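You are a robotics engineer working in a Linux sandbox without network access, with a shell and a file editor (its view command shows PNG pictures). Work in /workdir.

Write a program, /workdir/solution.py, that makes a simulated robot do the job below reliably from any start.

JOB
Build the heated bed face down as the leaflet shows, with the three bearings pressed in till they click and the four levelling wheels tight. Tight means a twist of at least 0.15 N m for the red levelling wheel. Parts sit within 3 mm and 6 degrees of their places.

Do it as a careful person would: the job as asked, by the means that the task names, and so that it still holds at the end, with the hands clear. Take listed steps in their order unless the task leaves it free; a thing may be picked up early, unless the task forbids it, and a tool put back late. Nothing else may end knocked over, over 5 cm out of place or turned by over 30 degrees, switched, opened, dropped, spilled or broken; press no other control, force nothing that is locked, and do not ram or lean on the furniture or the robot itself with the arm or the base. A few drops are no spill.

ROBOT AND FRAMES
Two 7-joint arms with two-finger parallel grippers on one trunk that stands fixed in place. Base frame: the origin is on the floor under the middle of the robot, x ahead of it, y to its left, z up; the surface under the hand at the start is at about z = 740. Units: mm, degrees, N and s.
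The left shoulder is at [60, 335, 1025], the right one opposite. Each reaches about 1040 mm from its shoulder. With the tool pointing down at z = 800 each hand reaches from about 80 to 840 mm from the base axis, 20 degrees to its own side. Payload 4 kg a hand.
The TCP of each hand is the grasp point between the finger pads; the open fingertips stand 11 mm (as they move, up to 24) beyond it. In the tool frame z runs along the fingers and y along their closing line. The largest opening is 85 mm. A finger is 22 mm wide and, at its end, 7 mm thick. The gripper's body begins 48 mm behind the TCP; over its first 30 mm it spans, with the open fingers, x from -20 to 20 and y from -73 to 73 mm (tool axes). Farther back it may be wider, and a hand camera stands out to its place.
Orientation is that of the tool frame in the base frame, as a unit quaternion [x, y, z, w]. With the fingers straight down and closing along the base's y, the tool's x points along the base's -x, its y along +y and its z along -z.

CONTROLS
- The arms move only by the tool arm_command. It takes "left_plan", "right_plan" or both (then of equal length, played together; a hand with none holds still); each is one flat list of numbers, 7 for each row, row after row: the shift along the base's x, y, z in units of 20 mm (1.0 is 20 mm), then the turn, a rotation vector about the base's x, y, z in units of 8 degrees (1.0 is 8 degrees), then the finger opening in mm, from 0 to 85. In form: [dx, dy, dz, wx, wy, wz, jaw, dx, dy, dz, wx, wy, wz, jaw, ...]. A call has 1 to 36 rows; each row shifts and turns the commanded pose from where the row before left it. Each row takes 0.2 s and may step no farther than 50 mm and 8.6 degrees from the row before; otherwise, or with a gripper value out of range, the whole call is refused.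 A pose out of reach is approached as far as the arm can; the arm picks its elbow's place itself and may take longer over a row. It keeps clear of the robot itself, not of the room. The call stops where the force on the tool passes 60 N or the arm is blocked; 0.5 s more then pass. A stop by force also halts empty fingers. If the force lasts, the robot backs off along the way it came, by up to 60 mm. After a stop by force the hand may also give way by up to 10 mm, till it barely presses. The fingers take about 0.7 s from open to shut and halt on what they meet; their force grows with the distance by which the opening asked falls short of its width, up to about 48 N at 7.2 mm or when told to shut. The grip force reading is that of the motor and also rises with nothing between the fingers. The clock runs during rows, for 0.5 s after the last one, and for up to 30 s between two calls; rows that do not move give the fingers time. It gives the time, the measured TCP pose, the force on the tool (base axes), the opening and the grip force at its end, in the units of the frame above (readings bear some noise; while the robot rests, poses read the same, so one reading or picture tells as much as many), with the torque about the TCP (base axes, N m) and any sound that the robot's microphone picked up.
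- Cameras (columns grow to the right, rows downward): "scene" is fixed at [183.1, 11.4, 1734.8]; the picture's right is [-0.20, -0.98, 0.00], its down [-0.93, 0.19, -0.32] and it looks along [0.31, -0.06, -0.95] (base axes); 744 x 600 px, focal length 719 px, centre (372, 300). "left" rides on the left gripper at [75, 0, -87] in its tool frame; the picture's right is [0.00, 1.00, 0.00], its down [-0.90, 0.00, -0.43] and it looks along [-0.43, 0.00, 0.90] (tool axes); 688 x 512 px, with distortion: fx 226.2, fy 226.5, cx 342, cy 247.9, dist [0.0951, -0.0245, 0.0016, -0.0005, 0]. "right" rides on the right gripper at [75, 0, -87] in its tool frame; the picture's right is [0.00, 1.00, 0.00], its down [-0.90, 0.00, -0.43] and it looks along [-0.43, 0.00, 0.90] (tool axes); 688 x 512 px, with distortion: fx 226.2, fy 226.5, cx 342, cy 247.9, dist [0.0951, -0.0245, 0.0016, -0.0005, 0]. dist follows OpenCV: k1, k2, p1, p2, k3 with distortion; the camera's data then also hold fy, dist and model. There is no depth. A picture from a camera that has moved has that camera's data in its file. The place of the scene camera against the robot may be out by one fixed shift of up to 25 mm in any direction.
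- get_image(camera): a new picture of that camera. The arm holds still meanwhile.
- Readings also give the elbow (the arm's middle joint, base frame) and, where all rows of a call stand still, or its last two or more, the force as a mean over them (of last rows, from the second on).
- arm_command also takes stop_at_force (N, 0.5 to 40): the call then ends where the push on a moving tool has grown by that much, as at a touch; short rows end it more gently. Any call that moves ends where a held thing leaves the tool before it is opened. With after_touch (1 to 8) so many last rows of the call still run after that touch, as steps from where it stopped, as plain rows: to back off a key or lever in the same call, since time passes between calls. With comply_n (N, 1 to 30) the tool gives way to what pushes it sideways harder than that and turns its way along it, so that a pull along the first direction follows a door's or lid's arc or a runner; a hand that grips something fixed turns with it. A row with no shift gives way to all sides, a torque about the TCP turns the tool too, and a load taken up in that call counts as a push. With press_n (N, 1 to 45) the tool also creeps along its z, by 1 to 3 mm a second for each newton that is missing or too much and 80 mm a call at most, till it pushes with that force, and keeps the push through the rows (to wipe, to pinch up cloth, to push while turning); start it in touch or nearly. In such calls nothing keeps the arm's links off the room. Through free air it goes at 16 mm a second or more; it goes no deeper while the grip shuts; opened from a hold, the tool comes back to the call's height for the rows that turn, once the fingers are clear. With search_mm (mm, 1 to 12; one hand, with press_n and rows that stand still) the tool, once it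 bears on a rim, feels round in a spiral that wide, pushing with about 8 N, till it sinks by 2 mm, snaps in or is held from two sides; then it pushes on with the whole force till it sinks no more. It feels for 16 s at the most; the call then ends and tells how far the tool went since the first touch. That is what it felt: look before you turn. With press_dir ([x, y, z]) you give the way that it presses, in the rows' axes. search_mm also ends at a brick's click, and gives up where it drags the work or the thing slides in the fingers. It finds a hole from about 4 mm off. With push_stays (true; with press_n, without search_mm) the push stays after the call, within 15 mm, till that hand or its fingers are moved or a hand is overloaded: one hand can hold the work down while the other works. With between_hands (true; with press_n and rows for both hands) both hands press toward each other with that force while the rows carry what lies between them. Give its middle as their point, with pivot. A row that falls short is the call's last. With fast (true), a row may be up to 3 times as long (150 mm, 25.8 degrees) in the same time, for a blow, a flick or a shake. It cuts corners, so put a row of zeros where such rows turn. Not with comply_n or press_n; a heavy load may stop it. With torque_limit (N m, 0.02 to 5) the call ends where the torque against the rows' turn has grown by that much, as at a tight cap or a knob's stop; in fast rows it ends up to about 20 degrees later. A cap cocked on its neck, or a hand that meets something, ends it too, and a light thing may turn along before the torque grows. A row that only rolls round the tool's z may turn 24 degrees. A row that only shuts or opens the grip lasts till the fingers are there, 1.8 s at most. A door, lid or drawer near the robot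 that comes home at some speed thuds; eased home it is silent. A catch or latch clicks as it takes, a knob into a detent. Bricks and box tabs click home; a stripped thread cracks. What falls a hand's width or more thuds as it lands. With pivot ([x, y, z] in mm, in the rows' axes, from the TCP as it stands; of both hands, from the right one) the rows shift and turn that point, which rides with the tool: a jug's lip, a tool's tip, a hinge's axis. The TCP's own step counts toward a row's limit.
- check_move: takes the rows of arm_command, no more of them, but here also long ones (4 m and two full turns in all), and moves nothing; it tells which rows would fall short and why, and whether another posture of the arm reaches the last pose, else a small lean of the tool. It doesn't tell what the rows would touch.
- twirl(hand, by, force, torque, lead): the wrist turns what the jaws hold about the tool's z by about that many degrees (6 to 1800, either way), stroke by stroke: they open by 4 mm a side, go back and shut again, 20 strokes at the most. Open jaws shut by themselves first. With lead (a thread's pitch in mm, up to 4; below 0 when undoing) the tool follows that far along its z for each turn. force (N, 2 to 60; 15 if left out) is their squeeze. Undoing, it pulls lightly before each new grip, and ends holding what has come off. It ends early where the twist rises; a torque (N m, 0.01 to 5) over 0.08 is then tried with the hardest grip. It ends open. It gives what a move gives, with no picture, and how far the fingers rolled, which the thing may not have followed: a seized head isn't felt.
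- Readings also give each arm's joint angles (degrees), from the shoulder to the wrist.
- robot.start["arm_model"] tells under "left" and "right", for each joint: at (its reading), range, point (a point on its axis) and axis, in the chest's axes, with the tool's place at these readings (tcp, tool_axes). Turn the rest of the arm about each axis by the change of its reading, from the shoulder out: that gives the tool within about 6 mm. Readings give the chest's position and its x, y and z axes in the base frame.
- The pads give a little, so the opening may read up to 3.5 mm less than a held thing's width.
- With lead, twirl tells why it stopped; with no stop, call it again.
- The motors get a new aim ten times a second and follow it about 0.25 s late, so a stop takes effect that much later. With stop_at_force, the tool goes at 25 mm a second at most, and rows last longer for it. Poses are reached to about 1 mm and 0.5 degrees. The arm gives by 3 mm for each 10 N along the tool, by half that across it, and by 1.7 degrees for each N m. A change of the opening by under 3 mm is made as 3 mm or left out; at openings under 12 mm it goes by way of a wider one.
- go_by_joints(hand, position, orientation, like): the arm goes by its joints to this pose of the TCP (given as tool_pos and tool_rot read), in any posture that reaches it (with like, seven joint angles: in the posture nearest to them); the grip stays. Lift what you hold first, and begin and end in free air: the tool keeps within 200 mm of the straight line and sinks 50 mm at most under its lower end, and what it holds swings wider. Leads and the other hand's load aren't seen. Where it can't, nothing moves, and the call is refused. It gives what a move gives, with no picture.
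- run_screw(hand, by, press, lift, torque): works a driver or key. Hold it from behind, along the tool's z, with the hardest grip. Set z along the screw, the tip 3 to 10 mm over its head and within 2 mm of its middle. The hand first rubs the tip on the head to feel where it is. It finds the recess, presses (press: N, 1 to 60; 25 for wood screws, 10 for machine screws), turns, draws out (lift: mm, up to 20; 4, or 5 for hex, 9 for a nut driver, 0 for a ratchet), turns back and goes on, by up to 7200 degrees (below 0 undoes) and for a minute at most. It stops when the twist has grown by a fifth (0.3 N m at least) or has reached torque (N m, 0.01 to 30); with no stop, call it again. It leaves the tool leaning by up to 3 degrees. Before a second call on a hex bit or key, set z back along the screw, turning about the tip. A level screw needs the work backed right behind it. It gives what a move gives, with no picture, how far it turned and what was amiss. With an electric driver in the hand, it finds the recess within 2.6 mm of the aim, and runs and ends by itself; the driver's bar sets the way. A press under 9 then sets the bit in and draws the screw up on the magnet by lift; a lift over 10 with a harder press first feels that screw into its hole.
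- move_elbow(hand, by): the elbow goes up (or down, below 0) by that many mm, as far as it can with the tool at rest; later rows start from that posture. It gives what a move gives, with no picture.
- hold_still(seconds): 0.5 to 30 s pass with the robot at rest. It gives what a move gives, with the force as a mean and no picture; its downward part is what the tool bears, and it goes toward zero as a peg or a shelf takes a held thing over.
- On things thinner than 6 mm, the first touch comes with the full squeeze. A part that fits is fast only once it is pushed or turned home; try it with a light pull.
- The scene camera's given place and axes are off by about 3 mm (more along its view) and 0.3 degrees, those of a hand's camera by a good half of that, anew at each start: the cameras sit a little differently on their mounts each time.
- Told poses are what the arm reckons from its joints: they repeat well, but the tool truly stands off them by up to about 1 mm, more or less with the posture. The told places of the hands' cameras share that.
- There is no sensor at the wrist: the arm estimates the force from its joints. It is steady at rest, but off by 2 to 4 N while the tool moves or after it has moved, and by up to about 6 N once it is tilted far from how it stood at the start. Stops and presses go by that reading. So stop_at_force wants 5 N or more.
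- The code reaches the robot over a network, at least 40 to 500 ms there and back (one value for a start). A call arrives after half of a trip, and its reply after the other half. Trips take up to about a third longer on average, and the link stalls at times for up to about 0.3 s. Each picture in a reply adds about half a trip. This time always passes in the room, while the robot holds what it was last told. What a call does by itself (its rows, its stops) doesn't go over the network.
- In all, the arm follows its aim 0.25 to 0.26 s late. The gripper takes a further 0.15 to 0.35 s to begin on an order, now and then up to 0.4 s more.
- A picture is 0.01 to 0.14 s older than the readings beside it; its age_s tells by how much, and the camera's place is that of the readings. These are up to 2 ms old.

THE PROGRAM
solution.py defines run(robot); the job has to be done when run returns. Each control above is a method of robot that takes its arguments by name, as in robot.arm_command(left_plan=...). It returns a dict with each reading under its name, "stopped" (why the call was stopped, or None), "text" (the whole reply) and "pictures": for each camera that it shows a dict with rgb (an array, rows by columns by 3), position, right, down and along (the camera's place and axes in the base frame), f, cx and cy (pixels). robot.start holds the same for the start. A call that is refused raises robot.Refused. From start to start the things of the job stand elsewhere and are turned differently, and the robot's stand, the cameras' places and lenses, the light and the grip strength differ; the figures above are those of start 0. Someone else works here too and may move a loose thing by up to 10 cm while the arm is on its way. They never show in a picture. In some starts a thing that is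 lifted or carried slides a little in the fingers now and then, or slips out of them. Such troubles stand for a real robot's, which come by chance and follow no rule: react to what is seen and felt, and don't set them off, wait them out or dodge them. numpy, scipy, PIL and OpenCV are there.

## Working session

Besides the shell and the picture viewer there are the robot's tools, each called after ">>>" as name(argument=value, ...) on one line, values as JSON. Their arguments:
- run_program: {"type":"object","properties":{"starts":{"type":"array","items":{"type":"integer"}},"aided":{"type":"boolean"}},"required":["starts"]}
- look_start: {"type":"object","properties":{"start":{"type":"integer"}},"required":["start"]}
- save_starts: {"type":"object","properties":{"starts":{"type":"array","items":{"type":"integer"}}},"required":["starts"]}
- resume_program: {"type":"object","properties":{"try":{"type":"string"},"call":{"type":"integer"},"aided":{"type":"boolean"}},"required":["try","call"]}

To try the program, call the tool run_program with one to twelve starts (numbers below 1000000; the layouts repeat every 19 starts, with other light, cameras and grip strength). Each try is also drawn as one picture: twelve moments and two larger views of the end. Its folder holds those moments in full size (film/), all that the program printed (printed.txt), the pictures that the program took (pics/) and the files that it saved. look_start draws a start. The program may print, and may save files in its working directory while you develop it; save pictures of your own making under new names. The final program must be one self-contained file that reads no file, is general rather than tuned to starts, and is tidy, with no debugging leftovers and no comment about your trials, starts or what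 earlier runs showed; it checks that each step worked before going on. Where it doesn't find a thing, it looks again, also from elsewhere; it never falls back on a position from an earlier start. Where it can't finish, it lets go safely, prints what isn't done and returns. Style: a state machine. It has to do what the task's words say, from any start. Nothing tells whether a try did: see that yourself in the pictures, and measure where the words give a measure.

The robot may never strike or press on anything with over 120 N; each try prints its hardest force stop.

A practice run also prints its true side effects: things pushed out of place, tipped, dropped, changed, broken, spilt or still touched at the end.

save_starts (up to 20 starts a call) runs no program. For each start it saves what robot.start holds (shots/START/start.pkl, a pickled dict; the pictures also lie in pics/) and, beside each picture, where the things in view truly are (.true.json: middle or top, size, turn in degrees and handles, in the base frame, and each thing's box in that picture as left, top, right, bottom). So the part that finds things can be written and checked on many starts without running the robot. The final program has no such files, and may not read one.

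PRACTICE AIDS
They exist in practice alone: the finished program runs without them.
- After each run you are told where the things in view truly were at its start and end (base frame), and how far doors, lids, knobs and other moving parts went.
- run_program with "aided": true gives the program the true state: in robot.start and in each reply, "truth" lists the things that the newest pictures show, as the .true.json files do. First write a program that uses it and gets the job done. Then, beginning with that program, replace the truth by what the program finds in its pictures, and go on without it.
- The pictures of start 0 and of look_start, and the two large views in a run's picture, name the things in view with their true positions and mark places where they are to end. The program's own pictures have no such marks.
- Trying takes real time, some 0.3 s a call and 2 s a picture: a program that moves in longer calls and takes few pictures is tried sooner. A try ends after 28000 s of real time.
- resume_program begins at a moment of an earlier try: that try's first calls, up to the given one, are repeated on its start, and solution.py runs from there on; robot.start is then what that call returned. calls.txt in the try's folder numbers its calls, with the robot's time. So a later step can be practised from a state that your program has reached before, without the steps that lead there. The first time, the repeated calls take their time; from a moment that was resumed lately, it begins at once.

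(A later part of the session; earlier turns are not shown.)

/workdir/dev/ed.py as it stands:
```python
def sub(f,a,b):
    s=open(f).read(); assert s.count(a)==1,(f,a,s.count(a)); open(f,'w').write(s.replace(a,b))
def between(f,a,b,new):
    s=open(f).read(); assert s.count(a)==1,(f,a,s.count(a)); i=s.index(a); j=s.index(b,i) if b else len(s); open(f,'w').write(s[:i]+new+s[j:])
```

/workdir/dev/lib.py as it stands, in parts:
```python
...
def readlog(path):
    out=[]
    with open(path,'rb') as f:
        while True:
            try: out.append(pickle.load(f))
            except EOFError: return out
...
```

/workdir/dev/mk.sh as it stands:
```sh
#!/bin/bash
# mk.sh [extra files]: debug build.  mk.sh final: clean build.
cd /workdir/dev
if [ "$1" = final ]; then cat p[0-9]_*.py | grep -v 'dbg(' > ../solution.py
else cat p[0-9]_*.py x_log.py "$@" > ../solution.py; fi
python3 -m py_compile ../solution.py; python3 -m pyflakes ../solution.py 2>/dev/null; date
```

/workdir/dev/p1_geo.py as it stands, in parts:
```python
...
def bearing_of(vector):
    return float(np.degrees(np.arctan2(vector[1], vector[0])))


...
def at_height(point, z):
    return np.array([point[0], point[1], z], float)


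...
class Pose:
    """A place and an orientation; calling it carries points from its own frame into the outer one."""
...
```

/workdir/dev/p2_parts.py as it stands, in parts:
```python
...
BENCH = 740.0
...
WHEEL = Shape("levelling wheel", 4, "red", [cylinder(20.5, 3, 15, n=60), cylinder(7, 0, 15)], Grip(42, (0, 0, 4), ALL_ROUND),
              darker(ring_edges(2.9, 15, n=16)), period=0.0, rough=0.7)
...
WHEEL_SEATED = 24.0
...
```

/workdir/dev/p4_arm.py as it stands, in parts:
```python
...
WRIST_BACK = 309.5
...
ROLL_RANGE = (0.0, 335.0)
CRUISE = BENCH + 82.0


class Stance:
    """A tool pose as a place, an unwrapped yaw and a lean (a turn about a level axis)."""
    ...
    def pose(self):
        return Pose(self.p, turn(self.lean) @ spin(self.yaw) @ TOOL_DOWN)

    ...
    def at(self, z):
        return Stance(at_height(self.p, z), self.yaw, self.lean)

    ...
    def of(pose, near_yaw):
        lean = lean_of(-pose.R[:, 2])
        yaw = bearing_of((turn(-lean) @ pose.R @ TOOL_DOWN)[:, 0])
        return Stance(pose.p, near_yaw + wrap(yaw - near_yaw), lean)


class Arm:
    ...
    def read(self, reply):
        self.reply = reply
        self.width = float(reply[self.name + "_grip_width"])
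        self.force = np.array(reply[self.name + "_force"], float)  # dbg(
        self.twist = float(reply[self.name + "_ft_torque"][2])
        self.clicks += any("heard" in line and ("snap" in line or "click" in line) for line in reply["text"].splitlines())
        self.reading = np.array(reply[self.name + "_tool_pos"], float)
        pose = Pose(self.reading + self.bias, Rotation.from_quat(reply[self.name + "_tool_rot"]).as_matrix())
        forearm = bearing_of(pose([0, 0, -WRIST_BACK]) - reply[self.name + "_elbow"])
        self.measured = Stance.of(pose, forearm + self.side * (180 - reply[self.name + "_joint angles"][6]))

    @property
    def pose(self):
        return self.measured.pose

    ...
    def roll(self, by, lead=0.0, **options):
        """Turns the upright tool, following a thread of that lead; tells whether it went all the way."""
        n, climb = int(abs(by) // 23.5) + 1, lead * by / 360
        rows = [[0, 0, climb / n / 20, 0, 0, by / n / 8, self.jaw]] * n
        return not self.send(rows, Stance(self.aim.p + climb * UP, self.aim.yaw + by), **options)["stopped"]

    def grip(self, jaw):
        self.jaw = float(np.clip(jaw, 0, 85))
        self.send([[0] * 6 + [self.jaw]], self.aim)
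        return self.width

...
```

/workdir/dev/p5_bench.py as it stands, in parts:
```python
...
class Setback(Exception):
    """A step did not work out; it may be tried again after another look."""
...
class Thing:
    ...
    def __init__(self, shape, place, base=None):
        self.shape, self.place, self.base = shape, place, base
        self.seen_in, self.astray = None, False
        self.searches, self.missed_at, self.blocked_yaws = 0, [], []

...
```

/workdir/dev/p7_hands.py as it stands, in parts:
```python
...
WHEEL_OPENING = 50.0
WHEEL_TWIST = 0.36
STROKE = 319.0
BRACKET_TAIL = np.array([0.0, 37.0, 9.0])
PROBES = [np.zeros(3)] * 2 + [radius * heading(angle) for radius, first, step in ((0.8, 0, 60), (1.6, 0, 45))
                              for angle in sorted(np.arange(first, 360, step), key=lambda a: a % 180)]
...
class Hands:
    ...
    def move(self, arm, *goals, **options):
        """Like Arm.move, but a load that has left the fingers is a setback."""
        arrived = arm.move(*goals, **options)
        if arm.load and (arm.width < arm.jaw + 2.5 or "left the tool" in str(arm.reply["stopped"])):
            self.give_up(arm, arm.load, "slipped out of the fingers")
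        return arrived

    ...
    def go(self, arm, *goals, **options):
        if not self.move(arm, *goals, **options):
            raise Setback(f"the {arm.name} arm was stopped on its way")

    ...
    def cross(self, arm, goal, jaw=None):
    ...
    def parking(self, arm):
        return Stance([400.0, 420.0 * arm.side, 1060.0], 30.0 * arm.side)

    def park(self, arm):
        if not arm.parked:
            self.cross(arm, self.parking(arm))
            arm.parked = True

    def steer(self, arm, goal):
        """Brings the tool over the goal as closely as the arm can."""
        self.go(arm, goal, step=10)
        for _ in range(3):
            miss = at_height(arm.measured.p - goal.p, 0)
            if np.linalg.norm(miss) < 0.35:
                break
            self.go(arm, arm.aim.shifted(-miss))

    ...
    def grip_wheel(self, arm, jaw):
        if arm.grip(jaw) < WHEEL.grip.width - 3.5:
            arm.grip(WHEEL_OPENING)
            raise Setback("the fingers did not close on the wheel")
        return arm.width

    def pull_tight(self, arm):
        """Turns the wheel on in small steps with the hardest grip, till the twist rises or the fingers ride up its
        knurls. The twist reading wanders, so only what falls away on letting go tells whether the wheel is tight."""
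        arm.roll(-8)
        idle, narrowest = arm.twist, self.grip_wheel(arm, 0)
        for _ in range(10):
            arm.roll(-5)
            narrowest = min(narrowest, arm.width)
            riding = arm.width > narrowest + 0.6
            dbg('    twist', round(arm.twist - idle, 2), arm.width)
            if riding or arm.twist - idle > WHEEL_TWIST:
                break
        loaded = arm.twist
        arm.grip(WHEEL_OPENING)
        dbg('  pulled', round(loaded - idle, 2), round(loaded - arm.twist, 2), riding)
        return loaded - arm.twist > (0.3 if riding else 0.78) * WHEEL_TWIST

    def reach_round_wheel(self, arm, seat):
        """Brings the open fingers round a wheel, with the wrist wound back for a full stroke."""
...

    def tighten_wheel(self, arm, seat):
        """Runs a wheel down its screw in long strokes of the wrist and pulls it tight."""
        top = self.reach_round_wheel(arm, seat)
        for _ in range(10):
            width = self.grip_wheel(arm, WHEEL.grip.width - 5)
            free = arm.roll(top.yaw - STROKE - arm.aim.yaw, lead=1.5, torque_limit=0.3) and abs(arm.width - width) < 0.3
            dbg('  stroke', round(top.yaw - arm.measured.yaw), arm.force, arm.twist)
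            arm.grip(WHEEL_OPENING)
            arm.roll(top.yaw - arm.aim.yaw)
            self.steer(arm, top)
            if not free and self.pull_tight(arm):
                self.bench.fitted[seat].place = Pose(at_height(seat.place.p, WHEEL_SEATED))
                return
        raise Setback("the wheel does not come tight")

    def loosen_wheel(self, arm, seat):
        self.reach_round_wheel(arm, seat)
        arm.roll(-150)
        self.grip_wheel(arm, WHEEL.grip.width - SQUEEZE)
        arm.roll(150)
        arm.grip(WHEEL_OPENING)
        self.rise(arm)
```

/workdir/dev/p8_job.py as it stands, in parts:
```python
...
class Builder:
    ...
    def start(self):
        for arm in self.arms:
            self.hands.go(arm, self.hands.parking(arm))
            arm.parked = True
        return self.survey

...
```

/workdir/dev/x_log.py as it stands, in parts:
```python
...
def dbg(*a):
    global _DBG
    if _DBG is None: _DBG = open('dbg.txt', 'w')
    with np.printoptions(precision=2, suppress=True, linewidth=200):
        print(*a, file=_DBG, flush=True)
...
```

```bash
cd /workdir/runs && grep -v -E '^  (plate|#[0-9]+ look)' 029_start123/dbg.txt | cut -c1-330 | sed -n '3,40p'
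```

```text
STOCK [] [('bearing tray', [527.0, 294.0]), ('bearing', [526.0, 244.0]), ('bearing', [527.0, 294.0]), ('bearing', [528.0, 344.0]), ('carriage', [668.0, 266.0]), ('cork pad', [835.0, -227.0]), ('cork pad', [745.0, -88.0]), ('cable bracket', [456.0, 245.0]), ('long spacer', [515.0, 54.0]), ('long spacer', [498.0, -142.0]), ('long 
== make_room call 11 t=22.4
ROOM [649.07  62.22 740.  ] [520.  40. 740.] ['long spacer', 'levelling wheel']
PICK long spacer right [515.15  54.2  740.  ] lean [-0. -0.  0.] grasp 0 0 0 0
  found long spacer [513.67  59.19 740.  ] shift [-1.49  4.99 -0.  ] yaw -0.0
  spot cost 2.408624877173825
PUT DOWN long spacer [ 539.55 -100.73  769.1 ] -0.11458908667907508 [-0.11 -0.11  0.  ]
  down [ 0.37 -0.11  0.4 ] [13.5, 50.5, -20.7, 87.3, 22.4, 46.1, 137.1]
== make_room call 23 t=55.3
ROOM [649.07  62.22 740.  ] [520.  40. 740.] ['levelling wheel']
PICK levelling wheel right [457.67  56.45 740.  ] lean [ 0.  0. -0.] grasp 195 0 0 0
  found levelling wheel [460.6   56.38 740.  ] shift [ 2.93 -0.07 -0.  ] yaw -0.0
  spot cost 2.2215194189945673
PUT DOWN levelling wheel [489.95 179.74 764.82] -89.82583530368208 [ 0.02  0.11 -0.  ]
  #33 t=82.3 arm_command {'stop_at_force': 6} r [490.8, 179.9, 764.9] F [1.1, -0.4, 1.8] T [0.09, 0.2, 0.07] w 41.2 | stopped in row 6 (right hand): the force on the tool changed by as much as was asked; the commanded pose now lies on the row's line, as far along as the tool got
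  down [-0.11 -0.08  0.2 ] [51.3, 64.7, 4.7, 49.8, -5.0, 65.6, 42.9]
== make_room call 35 t=85.6
ROOM [649.07  62.22 740.  ] [520.  40. 740.] []
DRAG left [-62. -62.   0.] [589.22 126.29 772.82] 150.0 to [520.  40. 740.]
== make_room call 45 t=114.6
ROOM [544.73  75.56 740.  ] [540.  40. 740.] []
DRAG left [ 62. -62.   0.] [515.7   -7.17 772.82] 240.0 to [540.  40. 740.]
  #46 t=119.8 arm_command {} l [493.7, 37.8, 822.0] F [0.0, 0.3, -0.4] T [0.02, -0.11, -0.13] w 26.1 | left hand out of reach, approached as far as the arm can: row 9 (row 9: joint 1 at its end (1 is at the shoulder); short by 8.0 mm and 5.0 degrees)
SETBACK the left arm was stopped on its way
== recover call 46 t=119.8
== look_again call 46 t=119.8
STOCK [] [('bearing tray', [528.0, 294.0]), ('bearing', [527.0, 244.0]), ('bearing', [528.0, 294.0]), ('bearing', [529.0, 344.0]), ('carriage', [668.0, 266.0]), ('cork pad', [835.0, -227.0]), ('cork pad', [746.0, -88.0]), ('cable bracket', [456.0, 244.0]), ('long spacer', [541.0, -102.0]), ('long spacer', [497.0, -143.0]), ('lon
== retrieve call 55 t=142.1
== make_room call 55 t=142.1
ROOM [543.98  69.92 740.  ] [530.  50. 740.] []
DRAG right [ 62. -62.   0.] [514.64 -12.71 772.82] -120.0 to [530.  50. 740.]
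== make_room call 64 t=170.4
ROOM [530.68  49.16 740.  ] [530.68  49.16 740.  ] []
== calibrate_cameras call 64 t=170.4
MOUNT right [-1.22 -0.06 -1.99  0.02 -0.13 -0.12] [529.97  47.86 740.  ] -64.89080750512055 0.994752951464801
  #85 t=225.9 arm_command {} l [515.1, 38.8, 830.1] F [-0.3, 1.2, -0.2] T [-0.18, -0.14, -0.02] w 84.7 | left hand out of reach, approached as far as the arm can: row 6 (row 6: joint 1 at its end (1 is at the shoulder); short by 5.0 mm and 2.0 degrees)
SETBACK the left arm was stopped on its way
== recover call 85 t=225.9
```

```bash
cd /workdir/runs && sed -n '/== clamp_bracket/,$p' 029_start121/dbg.txt | grep -E 'TURN|stroke|twist|pulled' | cut -c1-110 | tr '\n' ';' | tr -s ' ' | sed 's/TURN/\nTURN/g'
```

```text
TURN [-62. 62. 27.] left [0.25 0.56 0. ] 0.9257142857142857; stroke 319 [1.7 1.5 0.7] 0.08; stroke 319 [ 1. -0.3 1. ] 0.01; stroke 319 [2.8 0.9 2. ] 0.12; stroke 213 [2.4 1.3 0.8] -0.15; twist 0.38 41.1; pulled 0.38 0.39 False;
TURN [-62. -62. 27.] left [-0.33 -0.05 -0. ] 0.9829545454545454; stroke 319 [ 1. -0.8 1.2] 0.07; stroke 319 [-1.7 -1.4 1.1] 0.21; stroke 319 [ 0.3 -1.5 2.8] 0.01; twist 0.05 41.7; twist 0.04 41.7; twist -0.04 41.7; twist -0.01 41.7; twist 0.0 41.7; twist -0.1 41.7; twist -0.14 41.7; twist -0.04 41.7; twist 0.03 41.7; twist 0.06 41.7; pulled 0.06 0.02 False; stroke 156 [1.5 0. 0.6] -0.08; twist 0.4 40.8; pulled 0.4 0.4 False;
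TURN [62. 62. 27.] right [ 0.38 0.11 -0. ] 0.9308176100628931; stroke 319 [ 1. -3.4 0.2] -0.02; twist -0.05 41.7; twist -0.04 41.7; twist 0.08 41.7; twist -0.07 41.7; twist -0.01 41.7; twist 0.14 41.7; twist 0.0 41.7; twist -0.05 41.7; twist -0.05 41.7; twist 0.05 41.7; pulled 0.05 0.03 False; stroke 319 [ 2.8 -3.4 1.4] -0.09; stroke 319 [ 2.3 -4.9 1.1] -0.06; twist 0.0 41.7; twist 0.1 41.7; twist 0.05 41.7; twist 0.07 41.7; twist 0.12 41.7; twist 0.02 41.7; twist 0.25 41.7; twist 0.03 41.7; twist 0.04 41.7; twist 0.09 41.7; pulled 0.09 -0.08 False; stroke 163 [1.9 0.6 0.2] -0.14; twist 0.16 40.8; twist 0.27 40.5; twist 0.23 40.8; twist 0.25 40.8; twist 0.28 40.8; twist 0.55 40.8; pulled 0.55 0.55 False;
TURN [ 62. -62. 27.] right [-0.89 0.87 0. ] 0.9942857142857143; stroke 319 [-0.1 -3.1 0.1] -0.15; twist -0.06 42.0; twist -0.02 42.0; twist -0.13 42.0; twist 0.03 42.0; twist 0.01 42.0; twist -0.06 42.0; twist 0.03 42.0; twist -0.17 42.0; twist -0.17 42.0; twist -0.11 42.0; pulled -0.11 -0.05 False; stroke 320 [-1.1 -3. -0.5] -0.12; stroke 319 [ 0.7 -4.4 -0.7] -0.07; stroke 161 [ 0.6 -0.6 -0.7] -0.01; twist 0.34 40.5; twist 0.33 40.8; twist 0.59 40.8; pulled 0.59 0.49 False;
```

```bash
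cd /workdir/dev && sed -n '/TURN/,$p' ../runs/024_start43/dbg.txt | grep -E 'TURN|stroke|twist|pulled' | cut -c1-110 | sed 's/\[.*\]//' | tr '\n' ';' | tr -s ' ' | sed 's/TURN/\nTURN/g; s/twist //g' | cut -c1-700; python3 - <<'E'
from lib import *
L=readlog('/workdir/runs/029_start123/log.pkl')
m=L[0][2]['arm_model']
for h in m: print(h,[j['range'] for j in (m[h]['joints'] if isinstance(m[h],dict) and 'joints' in m[h] else [])] or str(m[h])[:900])
last=None
for i,(n,k,d) in enumerate(L[:90]):
    if 'left_joint angles' in d and d['left_joint angles']!=last and (n!='arm_command' or 'left_plan' in k):
        last=d['left_joint angles']
        if n!='get_image': print(i,np.round(d['left_tool_pos']),np.round(last),np.round(d['left_elbow']))
E
```

```text
TURN 0.9602272727272727; stroke 319 0.15; 0.07 42.0; 0.2 42.0; 0.06 42.0; -0.02 41.6; -0.12 41.6; -0.05 41.6; -0.03 41.6; 0.13 41.6; 0.13 41.6; 0.2 41.6; pulled 0.2 0.14 False; stroke 319 -0.01; -0.01 42.0; 0.01 41.6; 0.03 41.6; -0.07 41.6; -0.03 41.6; 0.09 41.6; 0.12 41.6; 0.13 41.6; 0.16 41.6; 0.13 41.6; pulled 0.13 0.03 False; stroke 319 0.18; 0.16 41.6; 0.13 41.6; 0.02 41.6; 0.1 41.6; 0.12 41.6; 0.04 41.6; 0.05 41.6; 0.03 41.6; 0.13 41.6; 0.12 41.6; pulled 0.12 0.07 False; stroke 241 0.06; 0.32 42.0; 0.27 42.0; 0.14 42.0; 0.13 42.0; -0.07 41.2; -0.07 40.7; 0.23 40.7; 0.26 41.2; 0.47 41.2; pulled 0.47 0.57 False;
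TURN 0.8881987577639752; stroke 319 0.13; stroke 38 0.05; 0.17 40.5; 0.26 40.5; 0.13 40.5; 0.22 40.5; 0.15 40.5; 0.06 40.5; 0.22 40.5; 0.06 40.5; 0.11 40.5; -0.02 40.5; pulled -0.02 -0.04 False; stroke 87 -0.07; 0.0 42.0; 0.04 42.0; -0.02 42.0; 0.13 41.6; -0.05 41.6; -0.07 41.6; -0.08 41.6; -0.05 41.6; -0.01 41.6; 0.11 41.6; pulled 0.11 0.02 False; stroke 319 -0.01; stroke 319 -0.05; -0.02 42.0; 0.04 42.0; -0.08 42.0; -0.02 42.0; 0.0 41.6; 0.2 41.6; 0.07 41.6; -0.06 40.7; 0.26 40.7; 0.39 40.7; pulled 0.39 0.38 False;
TURN 0.9090909090909091; stroke 319 0.02; stroke 319 -0.02; 0.13 41.6; 0.12 41.6; 0.23 41.6; 0.23 41.6; 0.3 41.6; 0.21 41.6; 0.18 41.6; 0.2 41.6; 0.28 41.6; 0.34 41.6; pulled 0.34 0.0 False; stroke 319 -0.21; stroke 34 -0.01; -0.03 41.6; -0.08 41.6; -0.13 41.6; -0.22 41.6; -0.26 41.6; -0.16 41.6; -0.1 41.6; -0.06 41.6; -0.17 41.6; -0.08 41.6; pulled -0.08 0.03 False; stroke 145 -0.31; 0.39 42.0; pulled 0.39 0.36 False;
TURN 0.9659090909090909; stroke 319 -0.15; stroke 22 -0.23; 0.02 42.0; -0.1 42.0; 0.03 42.0; -0.07 42.0; 0.04 42.0; -0.06 42.0; -0.06 42.0; -0.1 42.0; 0.02 42.0; -0.12 42.0; pulled -0.12 -0.03 False; stroke 232 -0.14; -0.1 40.7; -0.15 40.7; -0.2 40.7; -0.17 40.7; -0.24 40.7; -0.16 40.7; -0.19 40.7; -0.31 40.7; -0.22 40.7; -0.22 40.7; pulled -0.22 0.11 False; stroke 319 -0.18; stroke 222 -0.16; 0.24 41.6; 0.21 41.6; 0.25 41.6; 0.28 41.6; 0.18 41.6; 0.51 41.6; pulled 0.51 0.54 False;
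left {'at': [132.2, -44.04, 77.41, 88.35, 43.49, 99.82, 129.98], 'range': [[-175.0, 175.0], [-126.0, 126.0], [-175.0, 175.0], [2.0, 145.0], [-175.0, 175.0], [-117.0, 117.0], [-175.0, 175.0]], 'point': [[60.0, 330.0, -128.4], [64.0, 326.4, 0.0], [166.9, 430.4, 151.2], [261.1, 536.4, 306.8], [388.6, 376.3, 347.0], [455.3, 296.1, 365.2], [455.3, 295.7, 197.8]], 'axis': [[0.0, 0.0, -1.0], [0.7408, -0.6717, 0.0], [0.4669, 0.515, 0.7189], [0.6328, 0.3733, -0.6784], [0.6309, -0.7565, 0.1722], [0.768, 0.6404, -0.0006], [0.0006, -0.0017, -1.0]], 'slides': [False, False, False, False, False, False, False], 'tcp': [455.3, 295.5, 55.7], 'tool_axes': [[-1.0, 0.0027, -0.0006], [0.0027, 1.0, -0.0017], [0.0006, -0.0017, -1.0]]}
right {'at': [11.59, 21.34, -27.9, 77.17, 9.86, 83.87, 141.07], 'range': [[-175.0, 175.0], [-126.0, 126.0], [-175.0, 175.0], [2.0, 145.0], [-175.0, 175.0], [-117.0, 117.0], [-175.0, 175.0]], 'point': [[60.0, -330.0, -128.4], [61.1, -335.3, 0.0], [137.4, -326.1, 196.0], [208.5, -305.8, 393.0], [365.9, -170.7, 371.8], [447.8, -104.4, 360.5], [447.7, -104.3, 193.1]], 'axis': [[0.0, 0.0, 1.0], [-0.2009, 0.9796, 0.0], [-0.3565, -0.0731, -0.9314], [-0.6045, 0.7782, 0.1703], [-0.7738, -0.6244, 0.1067], [-0.628, 0.7783, 0.0], [0.0, 0.0, 1.0]], 'slides': [False, False, False, False, False, False, False], 'tcp': [447.7, -104.3, 51.0], 'tool_axes': [[-1.0, 0.0005, 0.0], [0.0005, 1.0, 0.0], [0.0, 0.0, -1.0]]}
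0 [ 455.  296. 1081.] [132. -44.  77.  88.  44. 100. 130.] [ 261.  536. 1332.]
1 [ 400.  420. 1060.] [105. -43.  72.  99.  41.  95. 116.] [ 142.  601. 1336.]
3 [500. 209. 985.] [150. -50.  92.  91.  51.  88. 121.] [ 343.  481. 1298.]
5 [670. 210. 984.] [168. -62. 102.  47.  61. 101. 144.] [ 423.  391. 1230.]
7 [ 401.  420. 1060.] [104. -40.  75.  99.  38.  92. 120.] [ 133.  584. 1352.]
37 [589. 126. 822.] [175. -56. 133.  78.  43.  64. -18.] [ 406.  342. 1265.]
39 [589. 132. 822.] [175. -56. 133.  79.  43.  64. -18.] [ 405.  346. 1266.]
40 [590. 133. 773.] [175. -60. 134.  81.  46.  59. -20.] [ 421.  345. 1241.]
41 [590. 133. 773.] [175. -60. 134.  81.  46.  59. -20.] [ 421.  345. 1241.]
42 [460. 103. 772.] [175. -54. 128. 105.  55.  51. -44.] [ 397.  342. 1277.]
43 [460. 103. 772.] [175. -54. 128. 105.  55.  51. -44.] [ 397.  341. 1277.]
44 [460. 104. 822.] [173. -50. 123. 103.  50.  57. -41.] [ 377.  355. 1301.]
46 [494.  38. 822.] [ 175.  -78.   89.   90.   78.   91. -110.] [ 470.  352. 1120.]
47 [498. 211. 986.] [151. -61.  78.  91.  60. 100. 112.] [ 383.  499. 1236.]
49 [670. 211. 985.] [168. -66.  90.  48.  72. 106. 142.] [ 435.  400. 1202.]
51 [ 400.  420. 1061.] [109. -50.  66.  99.  46. 102. 108.] [ 175.  629. 1298.]
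77 [604.  85. 823.] [173. -73. 101.  71.  70.  85. 124.] [ 460.  363. 1152.]
79 [585.  60. 823.] [175. -75.  97.  73.  74.  88.  49.] [ 465.  351. 1139.]
81 [470. 110. 868.] [165. -59. 100. 100.  61.  77. -32.] [ 410.  411. 1245.]
83 [447.  61. 823.] [ 175.  -56.  114.  101.   57.   64. -104.] [ 405.  343. 1265.]
85 [515.  39. 830.] [ 175.  -75.   93.   85.   75.   88. -141.] [ 464.  350. 1141.]
86 [501. 210. 985.] [151. -61.  78.  90.  61. 100. 112.] [ 386.  496. 1233.]
88 [671. 209. 985.] [168. -66.  90.  47.  72. 106. 142.] [ 436.  397. 1201.]
```

```bash
cd /workdir/dev && python3 - <<'E'
from lib import *
seen={}
for f in glob.glob('/workdir/shots/*/start.pkl'):
    d=pickle.load(open(f,'rb')); seen[int(f.split('/')[-2])]=d
lim={}
for f in sorted(glob.glob('/workdir/runs/0[12]*/log.pkl')):
    s=int(f.split('start')[1].split('/')[0])
    if not f.split('/')[-2].startswith(('018','019','022','027','029')): continue
    L=readlog(f); d=L[0][2]
    if d['time']<1: seen[s]=d
    o=f.split('/')[-2]
    for h in ('left','right'):
        J=np.array([d[h+'_joint angles'] for n,k,d in L if h+'_joint angles' in d]); lim[o,h]=(J.min(0),J.max(0),np.array(L[2][2][h+'_joint angles']), sum('joint' in l and 'at its end' in l and l.startswith(h) for n,k,d in L for l in d.get('text','').split('\n')))
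print(len(seen))
for h in ('left','right'):
    J=np.array([d[h+'_joint angles'] for d in seen.values()]); print(h,J.min(0),np.median(J,0),J.max(0), [(s,np.round(d[h+'_joint angles'][:3]).tolist()) for s,d in seen.items() if d[h+'_joint angles'][1]<15 or abs(d[h+'_joint angles'][0])>60])
    A=[v for k,v in lim.items() if k[1]==h and '123' not in k[0]]
    print(' min',np.min([a[0] for a in A],0),'max',np.max([a[1] for a in A],0)); P=np.array([a[2] for a in A]); print(' park',P.min(0),np.median(P,0),P.max(0)); print(' ends',[(k[0],v[3]) for k,v in lim.items() if k[1]==h and v[3]])
E
```

```text
58
left [ -50.3  -44.   -85.5   51.8  -25.    70.8 -158.9] [ -3.75  25.7  -34.8   83.8   14.65  79.95 145.4 ] [132.2  43.8  77.4  89.9  43.6  99.8 160.3] [(15, [-3.0, 11.0, -28.0]), (115, [-4.0, 10.0, -28.0]), (123, [132.0, -44.0, 77.0])]
 min [ -70.6    5.8  -96.8   25.9  -79.2  -16.7 -161.7] max [ 79.3  86.4  77.3 133.1  93.4  97.1 175.6]
 park [-69.8   5.9 -71.3  95.6  -1.4  76.1 146.1] [-31.3   7.1 -18.4  96.7   2.3  76.5 162.5] [ -4.   17.8  12.2  98.   17.   79.2 166.5]
 ends [('022_start43', 1), ('022_start47', 1), ('029_start123', 3)]
right [ -51.8   15.3  -92.1   72.4  -37.1   70.7 -153.3] [-14.25  32.3  -49.8   83.4   23.4   80.3  141.8 ] [ 34.5  43.7  65.2  93.2  42.4  90.5 151. ] []
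 min [ -74.8    5.9 -108.1   11.2  -81.5  -76.9 -165. ] max [ 82.2  93.8  83.4 131.8 172.6 101.1 175.8]
 park [-74.4   6.5 -90.2  83.1  -1.8  72.4 116.9] [-48.2  10.1 -43.2  96.1   7.6  76.9 149.9] [ -6.3  36.3   9.1  97.   30.6  85.3 164.9]
 ends []
```

```bash
cd /workdir/dev && python3 - <<'E'
from lib import *
for f in sorted(glob.glob('/workdir/runs/0[12]*/log.pkl')):
    o=f.split('/')[-2]
    if not o.startswith(('019','022','023','026','027')): continue
    L=readlog(f)
    for h in ('left','right'):
        J=[(i,d[h+'_joint angles']) for i,(n,k,d) in enumerate(L) if h+'_joint angles' in d]
        bad=[i for i,j in J if j[5]<8]
        if bad: print(o,h,bad[0],bad[-1],len(bad),len(L),[np.round(j).astype(int).tolist() for i,j in J if i in (bad[0],bad[-1]+1,bad[-1]+4)])
E
grep -h 'at its end' ../runs/022_start4[37]/dbg.txt | cut -c1-260
```

```text
019_start3 left 363 433 69 612 [[33, 34, 4, 120, -32, -5, -67], [-34, 8, -21, 96, 2, 77, 163], [-34, 8, -21, 96, 3, 77, 162]]
019_start4 right 644 698 53 699 [[37, 57, 33, 63, 150, -68, -6]]
019_start7 right 103 104 2 332 [[37, 46, -12, 104, 20, 8, -4], [34, 41, -17, 102, 19, 16, -3]]
022_start39 left 543 586 43 590 [[22, 46, -12, 106, -71, 3, 3], [27, 42, -5, 106, -65, 8, -5]]
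022_start39 right 488 538 50 590 [[6, 35, -17, 122, 3, -4, -72], [-72, 40, -100, 96, 39, 92, 120], [-71, 39, -100, 96, 39, 92, 120]]
022_start40 right 417 505 86 604 [[-20, 48, -36, 118, 0, 5, -28], [-22, 45, -38, 118, -1, 9, -28], [-72, 40, -102, 96, 40, 93, 119]]
022_start45 right 116 117 2 538 [[35, 46, -11, 105, 5, 7, 14], [34, 40, -13, 104, 4, 14, 14]]
027_start115 right 490 642 151 644 [[-13, 40, -34, 119, 0, 4, -44], [-72, 40, -101, 96, 39, 92, 119]]
  #835 t=1220.0 arm_command {'torque_limit': 0.3} l [680.1, 15.5, 792.5] F [2.4, 0.8, 0.3] T [0.16, -0.2, 0.11] w 42.0 | left hand out of reach, approached as far as the arm can: row 14 (row 14: joint 7 at its end (1 is at the shoulder); short by 1.0 mm and 22
  #461 t=735.9 arm_command {'torque_limit': 0.3} l [676.9, 99.2, 793.8] F [1.4, 0.2, 0.4] T [-0.13, -0.23, -0.18] w 40.8 | left hand out of reach, approached as far as the arm can: row 14 (row 14: joint 7 at its end (1 is at the shoulder); short by 0.0 mm and 
```

```bash
cd /workdir/dev && python3 - <<'E'
from ed import *
sub('p4_arm.py','''CRUISE = BENCH + 82.0
''','''CRUISE = BENCH + 82.0
USUAL_POSTURE = [-30.0, 10.0, -25.0, 96.0, 5.0, 77.0, 160.0]
''')
sub('p4_arm.py','''        forearm = bearing_of(pose([0, 0, -WRIST_BACK]) - reply[self.name + "_elbow"])
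        self.measured = Stance.of(pose, forearm + self.side * (180 - reply[self.name + "_joint angles"][6]))
''','''        forearm = bearing_of(pose([0, 0, -WRIST_BACK]) - reply[self.name + "_elbow"])
        joints = reply[self.name + "_joint angles"]
        self.measured = Stance.of(pose, forearm + self.side * (180 - joints[6]))
        self.contorted = joints[1] < 0 or abs(joints[4]) > 115
''')
sub('p4_arm.py','''    def grip(self, jaw):''','''    def unwind(self, goal):
        """Goes to the goal in the usual posture. With shoulder or wrist bent the other way, the joints run out of range."""
        orientation = Rotation.from_matrix(goal.pose.R).as_quat()
        self.read(self.robot.go_by_joints(hand=self.name, position=goal.p.tolist(), orientation=orientation.tolist(),
                                          like=USUAL_POSTURE))
        self.aim = self.measured

    def grip(self, jaw):''')
between('p7_hands.py','    def park(self, arm):','    def steer(','''    def park(self, arm):
        goal = self.parking(arm)
        if not arm.parked and not arm.contorted:
            self.cross(arm, goal)
        if arm.contorted:
            self.move(arm, arm.aim.at(goal.p[2]), Stance(goal.p, arm.aim.yaw))
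            arm.unwind(goal)
        arm.parked = True

''')
sub('p8_job.py','''            self.hands.go(arm, self.hands.parking(arm))
            arm.parked = True
        return self.survey''','''            if not arm.contorted:
                self.hands.go(arm, self.hands.parking(arm))
            self.hands.park(arm)
        return self.survey''')
sub('p7_hands.py','''            if not free and self.pull_tight(arm):
''','''            # One pull may be misread, so it has to be borne out by another.
            if not free and self.pull_tight(arm) and (self.pull_tight(arm) or self.pull_tight(arm)):
''')
sub('p7_hands.py','''            if riding or arm.twist - idle > WHEEL_TWIST:
                break
        loaded = arm.twist
        arm.grip(WHEEL_OPENING)
        dbg('  pulled', round(loaded - idle, 2), round(loaded - arm.twist, 2), riding)
        return loaded - arm.twist > (0.3 if riding else 0.78) * WHEEL_TWIST
''','''            if riding or arm.twist - idle > WHEEL_TWIST:
                break
        loaded = arm.twist
        arm.grip(WHEEL_OPENING)
        dbg('  pulled', round(loaded - idle, 2), round(loaded - arm.twist, 2), riding)
        return loaded - arm.twist > (0.3 if riding else 0.78) * WHEEL_TWIST
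''')
E
bash mk.sh
```

```text
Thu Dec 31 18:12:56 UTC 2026
```

>>> run_program(starts=[123,43], aided=true)

```text
start 123: the program ran to its end; ended at 1565 s after 782 calls; force stops 0; side effects: none; picture: runs/030_start123/film.png
truly, at the start (base frame, mm): heated bed plate middle [650.0, 68.0, 759.0], turned -92.0 degrees; cork pad middle [750.0, -87.0, 745.0], turned -180.0 degrees; cork pad middle [839.0, -227.0, 745.0], turned 102.0 degrees; cable bracket middle [440.0, 247.0, 748.0], turned 96.0 degrees; short spacer middle [782.0, 5.0, 747.0], turned -156.0 degrees; long spacer middle [421.0, -208.0, 749.0], turned 28.0 degrees; long spacer middle [516.0, 59.0, 749.0], turned 14.0 degrees; long spacer middle [500.0, -142.0, 749.0], turned 147.0 degrees; bed carriage middle [667.0, 271.0, 751.0], turned 13.0 degrees; red levelling wheel middle [642.0, -237.0, 747.0], turned 133.0 degrees; red levelling wheel middle [468.0, -71.0, 747.0], turned -44.0 degrees; red levelling wheel middle [656.0, -88.0, 747.0], turned -42.0 degrees; red levelling wheel middle [460.0, 56.0, 747.0], turned -26.0 degrees; linear bearing middle [529.0, 348.0, 752.0], turned -91.0 degrees; linear bearing middle [528.0, 298.0, 752.0], turned -91.0 degrees; linear bearing middle [528.0, 248.0, 752.0], turned -91.0 degrees
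truly, at the end (base frame, mm): heated bed plate middle [510.0, 65.0, 759.0], turned -71.0 degrees; cork pad middle [500.0, 94.0, 748.0], turned -70.0 degrees; cork pad middle [519.0, 37.0, 748.0], turned 110.0 degrees; cable bracket middle [563.0, 150.0, 749.0], turned -70.0 degrees; short spacer middle [548.0, 145.0, 754.0], turned -140.0 degrees; long spacer middle [430.0, 103.0, 752.0], turned -26.0 degrees; long spacer middle [471.0, -14.0, 752.0], turned -133.0 degrees; long spacer middle [589.0, 26.0, 752.0], turned -135.0 degrees; bed carriage middle [510.0, 65.0, 772.0], turned -70.0 degrees; red levelling wheel middle [430.0, 103.0, 772.0], turned 3.0 degrees; red levelling wheel middle [547.0, 144.0, 772.0], turned -112.0 degrees; red levelling wheel middle [472.0, -14.0, 772.0], turned -144.0 degrees; red levelling wheel middle [589.0, 27.0, 772.0], turned 177.0 degrees; linear bearing middle [542.0, 52.0, 775.0], turned 110.0 degrees; linear bearing middle [526.0, 95.0, 775.0], turned 109.0 degrees; linear bearing middle [485.0, 56.0, 775.0], turned 110.0 degrees
Setback: the levelling wheel slipped out of the fingers
Setback: the levelling wheel does not sit in its place
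The heated bed is built.

start 43: the program ran to its end; ended at 1193 s after 782 calls; force stops 0; side effects: none; picture: runs/030_start43/film.png
truly, at the start (base frame, mm): heated bed plate middle [708.0, -30.0, 759.0], turned -1.0 degrees; cork pad middle [838.0, -285.0, 745.0], turned 179.0 degrees; cork pad middle [744.0, -375.0, 745.0], turned 163.0 degrees; cable bracket middle [564.0, -201.0, 748.0], turned 108.0 degrees; short spacer middle [844.0, -46.0, 747.0], turned -67.0 degrees; long spacer middle [526.0, -91.0, 749.0], turned 111.0 degrees; long spacer middle [582.0, -76.0, 749.0], turned -110.0 degrees; long spacer middle [555.0, -29.0, 749.0], turned -164.0 degrees; bed carriage middle [695.0, 157.0, 751.0], turned -109.0 degrees; red levelling wheel middle [643.0, -200.0, 747.0], turned -128.0 degrees; red levelling wheel middle [726.0, -243.0, 747.0], turned -30.0 degrees; red levelling wheel middle [466.0, -295.0, 747.0], turned 35.0 degrees; red levelling wheel middle [541.0, -314.0, 747.0], turned 135.0 degrees; linear bearing middle [520.0, 197.0, 752.0], turned -71.0 degrees; linear bearing middle [536.0, 150.0, 752.0], turned -71.0 degrees; linear bearing middle [552.0, 103.0, 752.0], turned -71.0 degrees
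truly, at the end (base frame, mm): heated bed plate middle [592.0, -58.0, 759.0], turned -13.0 degrees; cork pad middle [620.0, -66.0, 748.0], turned 167.0 degrees; cork pad middle [563.0, -51.0, 748.0], turned -12.0 degrees; cable bracket middle [548.0, 32.0, 749.0], turned -12.0 degrees; short spacer middle [546.0, 17.0, 754.0], turned 23.0 degrees; long spacer middle [518.0, -105.0, 752.0], turned -114.0 degrees; long spacer middle [666.0, -12.0, 752.0], turned 57.0 degrees; long spacer middle [639.0, -132.0, 752.0], turned 111.0 degrees; bed carriage middle [592.0, -58.0, 772.0], turned -13.0 degrees; red levelling wheel middle [518.0, -105.0, 772.0], turned -171.0 degrees; red levelling wheel middle [639.0, -132.0, 772.0], turned -112.0 degrees; red levelling wheel middle [667.0, -11.0, 772.0], turned -162.0 degrees; red levelling wheel middle [546.0, 16.0, 772.0], turned -127.0 degrees; linear bearing middle [575.0, -28.0, 775.0], turned 167.0 degrees; linear bearing middle [620.0, -38.0, 775.0], turned 167.0 degrees; linear bearing middle [586.0, -84.0, 775.0], turned -13.0 degrees
Setback: the cork pad is not between the fingers
The heated bed is built.
```

```bash
cd /workdir/runs && grep go_by_joints 030_start123/dbg.txt | cut -c1-330; for r in 030_start123 030_start43; do sed -n '/TURN/,$p' $r/dbg.txt | grep -E 'TURN|stroke|pulled|heard' | cut -c1-110 | sed 's/\[.*\]//; s/False//; s/pulled/p/; s/stroke \([0-9]*\) .*/S\1/; s/TURN.*/TURN/' | tr '\n' ';' | tr -s ' ' | sed 's/TURN/\nTURN/g' | cut -c1-400; done; grep -B12 'does not sit in its place' 030_start123/dbg.txt | cut -c1-170; grep -A3 'LOCATE' 030_start123/dbg.txt | grep -E 'LOCATE|located' | cut -c1-250
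```

```text
  #2 t=10.1 go_by_joints {'hand': 'left', 'position': [400.0, 420.0, 1060.0], 'orientation': [-0.2588190451025207, 0.9659258262890682, 0.0, 0.0], 'like': [-30.0, 10.0, -25.0, 96.0, 5.0, 77.0, 160.0]} l [400.6, 419.7, 1060.5] F [0.3, 0.3, 0.0] T [-0.21, -0.05, -0.09] w 85.3 | 

TURN; S319; S319; S319; S191; p 0.38 0.28 ; S30; p 0.41 0.49 ; p 0.44 0.32 ;
TURN; S319; p 0.05 -0.01 ; S319; S319; p 0.15 0.02 ; S173; p 0.46 0.43 ; p 0.49 0.45 ;
TURN; S319; S319; S319; S148; p 0.37 0.33 ; p 0.25 0.34 ;
TURN; S319; S114; p -0.09 0.04 ; S318; p -0.13 0.06 ; S319; S22; p 0.38 0.23 ; S24; p 0.38 0.34 ; p 0.45 0.49 ;

TURN; S319; S319; S319; p 0.06 -0.06 ; S203; p 0.38 0.46 ; p 0.35 0.45 True;
TURN; S319; S319; p -0.02 -0.01 ; S140; p 0.29 0.2 ; S128; p 0.01 0.07 ; S216; p 0.39 0.36 ; p 0.46 0.49 ;
TURN; S319; S82; p 0.13 -0.06 ; S319; p 0.18 0.12 ; S90; p 0.05 -0.04 ; S319; S36; p 0.63 0.46 ; p 0.53 0.57 ;
TURN; S319; S319; p 0.25 0.06 ; S319; S172; p 0.39 0.3 ; p 0.39 0.44 ;
  #451 look right
  found levelling wheel [ 641.12 -237.73  740.  ] shift [ 0.14 -0.47 -0.  ] yaw 0.0
  #455 look right
  grip w 40.9 held [-0.07  0.07 25.9 ] [-0.05  0.22 25.9 ] turn [-0.  0. -0.] sup 0.84
FIT levelling wheel [-62. -62.  27.] right
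  #459 look right
  slide [-0.01 -0.02  4.79] sup 0.51 TAKEN
  plate [504.14  72.4  739.91] moved [ 0.39 -0.18 -0.09] yaw -63.06 0.06 sup 1.00 117 [0.1  0.07 0.18 0.1 ]
  probe [0. 0.] miss [0.37 0.33] [-0.03  0.03] left 1.80 of 11.0 F [-1.  -1.   3.1]
  #469 look right
  plate [504.04  72.7  739.67] moved [-0.1   0.3  -0.33] yaw -63.09 -0.03 sup 1.00 107 [0.13 0.1  0.43 0.11]
  check [ 1.65  1.61 -0.  ] skew 0.0 sup 0.60 match 0.56
SETBACK the levelling wheel does not sit in its place
LOCATE levelling wheel 110 [631.72 108.92 740.  ] match 0.75 [([642.0, -237.0, 747.0], 133.0, 0), ([468.0, -71.0, 747.0], -44.0, 0), ([656.0, -88.0, 747.0], -42.0, 0), ([640.0, 86.0, 747.0], 44.0, 0)]
LOCATE levelling wheel 0 [640.09  84.85 747.69] match 0.68 [([642.0, -237.0, 747.0], 133.0, 0), ([468.0, -71.0, 747.0], -44.0, 0), ([656.0, -88.0, 747.0], -42.0, 0), ([640.0, 86.0, 747.0], 44.0, 0)]
  located levelling wheel [639.69  84.78 747.34] tipped False
LOCATE levelling wheel 110 [420.7   99.92 740.  ] match 0.93 [([422.0, 100.0, 775.0], 42.0, 0), ([532.0, 156.0, 775.0], -32.0, 0), ([478.0, -11.0, 775.0], -121.0, 0), ([588.0, 45.0, 775.0], -129.0, 0)]
LOCATE levelling wheel 0 [421.52  98.63 774.27] match 0.84 [([422.0, 100.0, 775.0], 42.0, 0), ([532.0, 156.0, 775.0], -32.0, 0), ([478.0, -11.0, 775.0], -121.0, 0), ([588.0, 45.0, 775.0], -129.0, 0)]
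  located levelling wheel [421.3   99.   775.12] tipped False
```

```bash
cd /workdir/runs && python3 - <<'E'
import glob,re
T=[];loose=[]
for f in sorted(glob.glob('0[12][0-9]_*/dbg.txt')):
    if not f.startswith(('022','024','026','027','029','030')): continue
    tot=None;last=0
    for l in list(open(f))+['TURN']:
        if l.startswith('TURN'):
            if tot is not None and tot>0: T.append((tot,f[:12]))
            tot=0
        elif l.startswith('  stroke'): tot+=int(l.split()[1])
        elif l.startswith('    twist'): tot+=5
print(len(T),sorted(T)[:12],sorted(T)[-5:])
E
grep -n 'WHEEL_SEATED\|lead' ../dev/p[0-9]*.py | cut -c1-160
```

```text
83 [(44, '022_start43/'), (159, '027_start112'), (758, '022_start43/'), (1079, '022_start42/'), (1094, '022_start46/'), (1098, '022_start47/'), (1100, '022_start38/'), (1104, '022_start44/'), (1105, '022_start40/'), (1105, '022_start41/'), (1106, '022_start39/'), (1108, '022_start40/')] [(1356, '027_start114'), (1393, '024_start43/'), (1411, '022_start43/'), (1439, '022_start43/'), (1667, '022_start38/')]
../dev/p2_parts.py:120:WHEEL_SEATED = 24.0
../dev/p2_parts.py:139:WHEEL_SEATS = [on_screw(WHEEL, screw, WHEEL_SEATED + 3.0) for screw in SCREWS]
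../dev/p4_arm.py:116:    def roll(self, by, lead=0.0, **options):
../dev/p4_arm.py:117:        """Turns the upright tool, following a thread of that lead; tells whether it went all the way."""
../dev/p4_arm.py:118:        n, climb = int(abs(by) // 23.5) + 1, lead * by / 360
../dev/p7_hands.py:525:            free = arm.roll(top.yaw - STROKE - arm.aim.yaw, lead=1.5, torque_limit=0.3) and abs(arm.width - width) < 0.3
../dev/p7_hands.py:532:                self.bench.fitted[seat].place = Pose(at_height(seat.place.p, WHEEL_SEATED))
```

```bash
cd /workdir/runs && sed -n '/== clamp_bracket/,$p' 027_start112/dbg.txt | grep -E '^==|TURN|stroke|pulled|heard|bracket|SETB' | cut -c1-100 | sed 's/False//; s/pulled/p/; s/stroke \([0-9]*\) .*/S\1/' | tr '\n' ';' | tr -s ' ' | sed 's/==/\n==/g' | cut -c1-330
```

```text
== clamp_bracket call 387 t=594.7;TURN [-62. 62. 27.] left [-0.33 0.67 -0. ] 0.9371428571428572; S319; S319; S319; p 0.13 0.04 ; S201; p 0.59 0.57 ; bracket -3 -3.9578587476184452 [ 0.11 0.43 -0.05] 0.875 105 0.44348648738882773 [];TURN [-62. 62. 27.] left [-0.24 -0.17 -0. ] 0.9186046511627907;
== square_bracket call 462 t=728.9; bracket -3 -3.959013274826816 [ 0.05 0.3 -0.04] 0.8571428571428571 96 0.4561643799608468 []; bracket 0 -1.0506477514901462 [ 0.19 0.26 -0.03] 0.875 119 0.48071722433670894 [];
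== clamp_bracket call 473 t=746.1;TURN [-62. 62. 27.] left [-0.48 -0.18 0. ] 0.930635838150289; S139; p 0.42 0.4 ; bracket 0 -1.1906800939237314 [ 0.07 0.17 -0.02] 0.8296296296296296 112 0.47216729605514796 [];
== tighten_wheels call 498 t=781.9;TURN [-62. -62. 27.] left [-0.02 -0.11 -0. ] 0.9602272727272727; S319; S319; S319; S167; p 0.51 0.51 ;
== tighten_wheels call 543 t=859.6;TURN [62. 62. 27.] right [ 0.41 -0.35 0. ] 0.9408284023668639; S319; S319; S319; S140; p 0.44 0.44 ;
== tighten_wheels call 598 t=968.2;TURN [ 62. -62. 27.] right [-1.08 0.27 0. ] 0.9882352941176471; S319; p 0.01 -0.02 ; S319; p 0.05 -0.01 ; S319; p 0.28 0.05 ; S158; p 0.42 0.33 ;
== tighten_wheels call 678 t=1081.9;
```

```bash
cd /workdir/dev && python3 - <<'E'
from ed import *
sub('p5_bench.py','''        self.seen_in, self.astray = None, False
''','''        self.seen_in, self.astray, self.turned = None, False, 0.0
''')
sub('p7_hands.py','''STROKE = 319.0
''','''STROKE = 319.0
LEAST_RUN_DOWN = 800.0
''')
between('p7_hands.py','    def tighten_wheel(self, arm, seat):','    def loosen_wheel','''    def tighten_wheel(self, arm, seat):
        """Runs a wheel down its screw in long strokes of the wrist and pulls it tight; a second pull has to bear that out."""
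        wheel, top = self.bench.fitted[seat], self.reach_round_wheel(arm, seat)
        for _ in range(12):
            width = self.grip_wheel(arm, WHEEL.grip.width - 5)
            free = arm.roll(top.yaw - STROKE - arm.aim.yaw, lead=1.5, torque_limit=0.3) and abs(arm.width - width) < 0.3
            wheel.turned += top.yaw - arm.measured.yaw
            dbg('  stroke', round(top.yaw - arm.measured.yaw), arm.force, arm.twist)
            arm.grip(WHEEL_OPENING)
            arm.roll(top.yaw - arm.aim.yaw)
            self.steer(arm, top)
            seated = not free and wheel.turned > LEAST_RUN_DOWN
            if seated and self.pull_tight(arm) and (self.pull_tight(arm) or self.pull_tight(arm)):
                wheel.place = Pose(at_height(seat.place.p, WHEEL_SEATED))
                return
        raise Setback("the wheel does not come tight")

''')
E
bash mk.sh final && python3 lint.py && bash mk.sh
```

```text
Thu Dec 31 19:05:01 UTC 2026
attrs never read set()
undefined set()
lines 2122 longest 132 0
['import functools', 'import itertools', 'import cv2', 'import numpy as np', 'from scipy import fft, ndimage', 'from scipy.optimize import least_squares', 'from scipy.spatial.transform import Rotation']
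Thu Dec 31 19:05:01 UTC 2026
```

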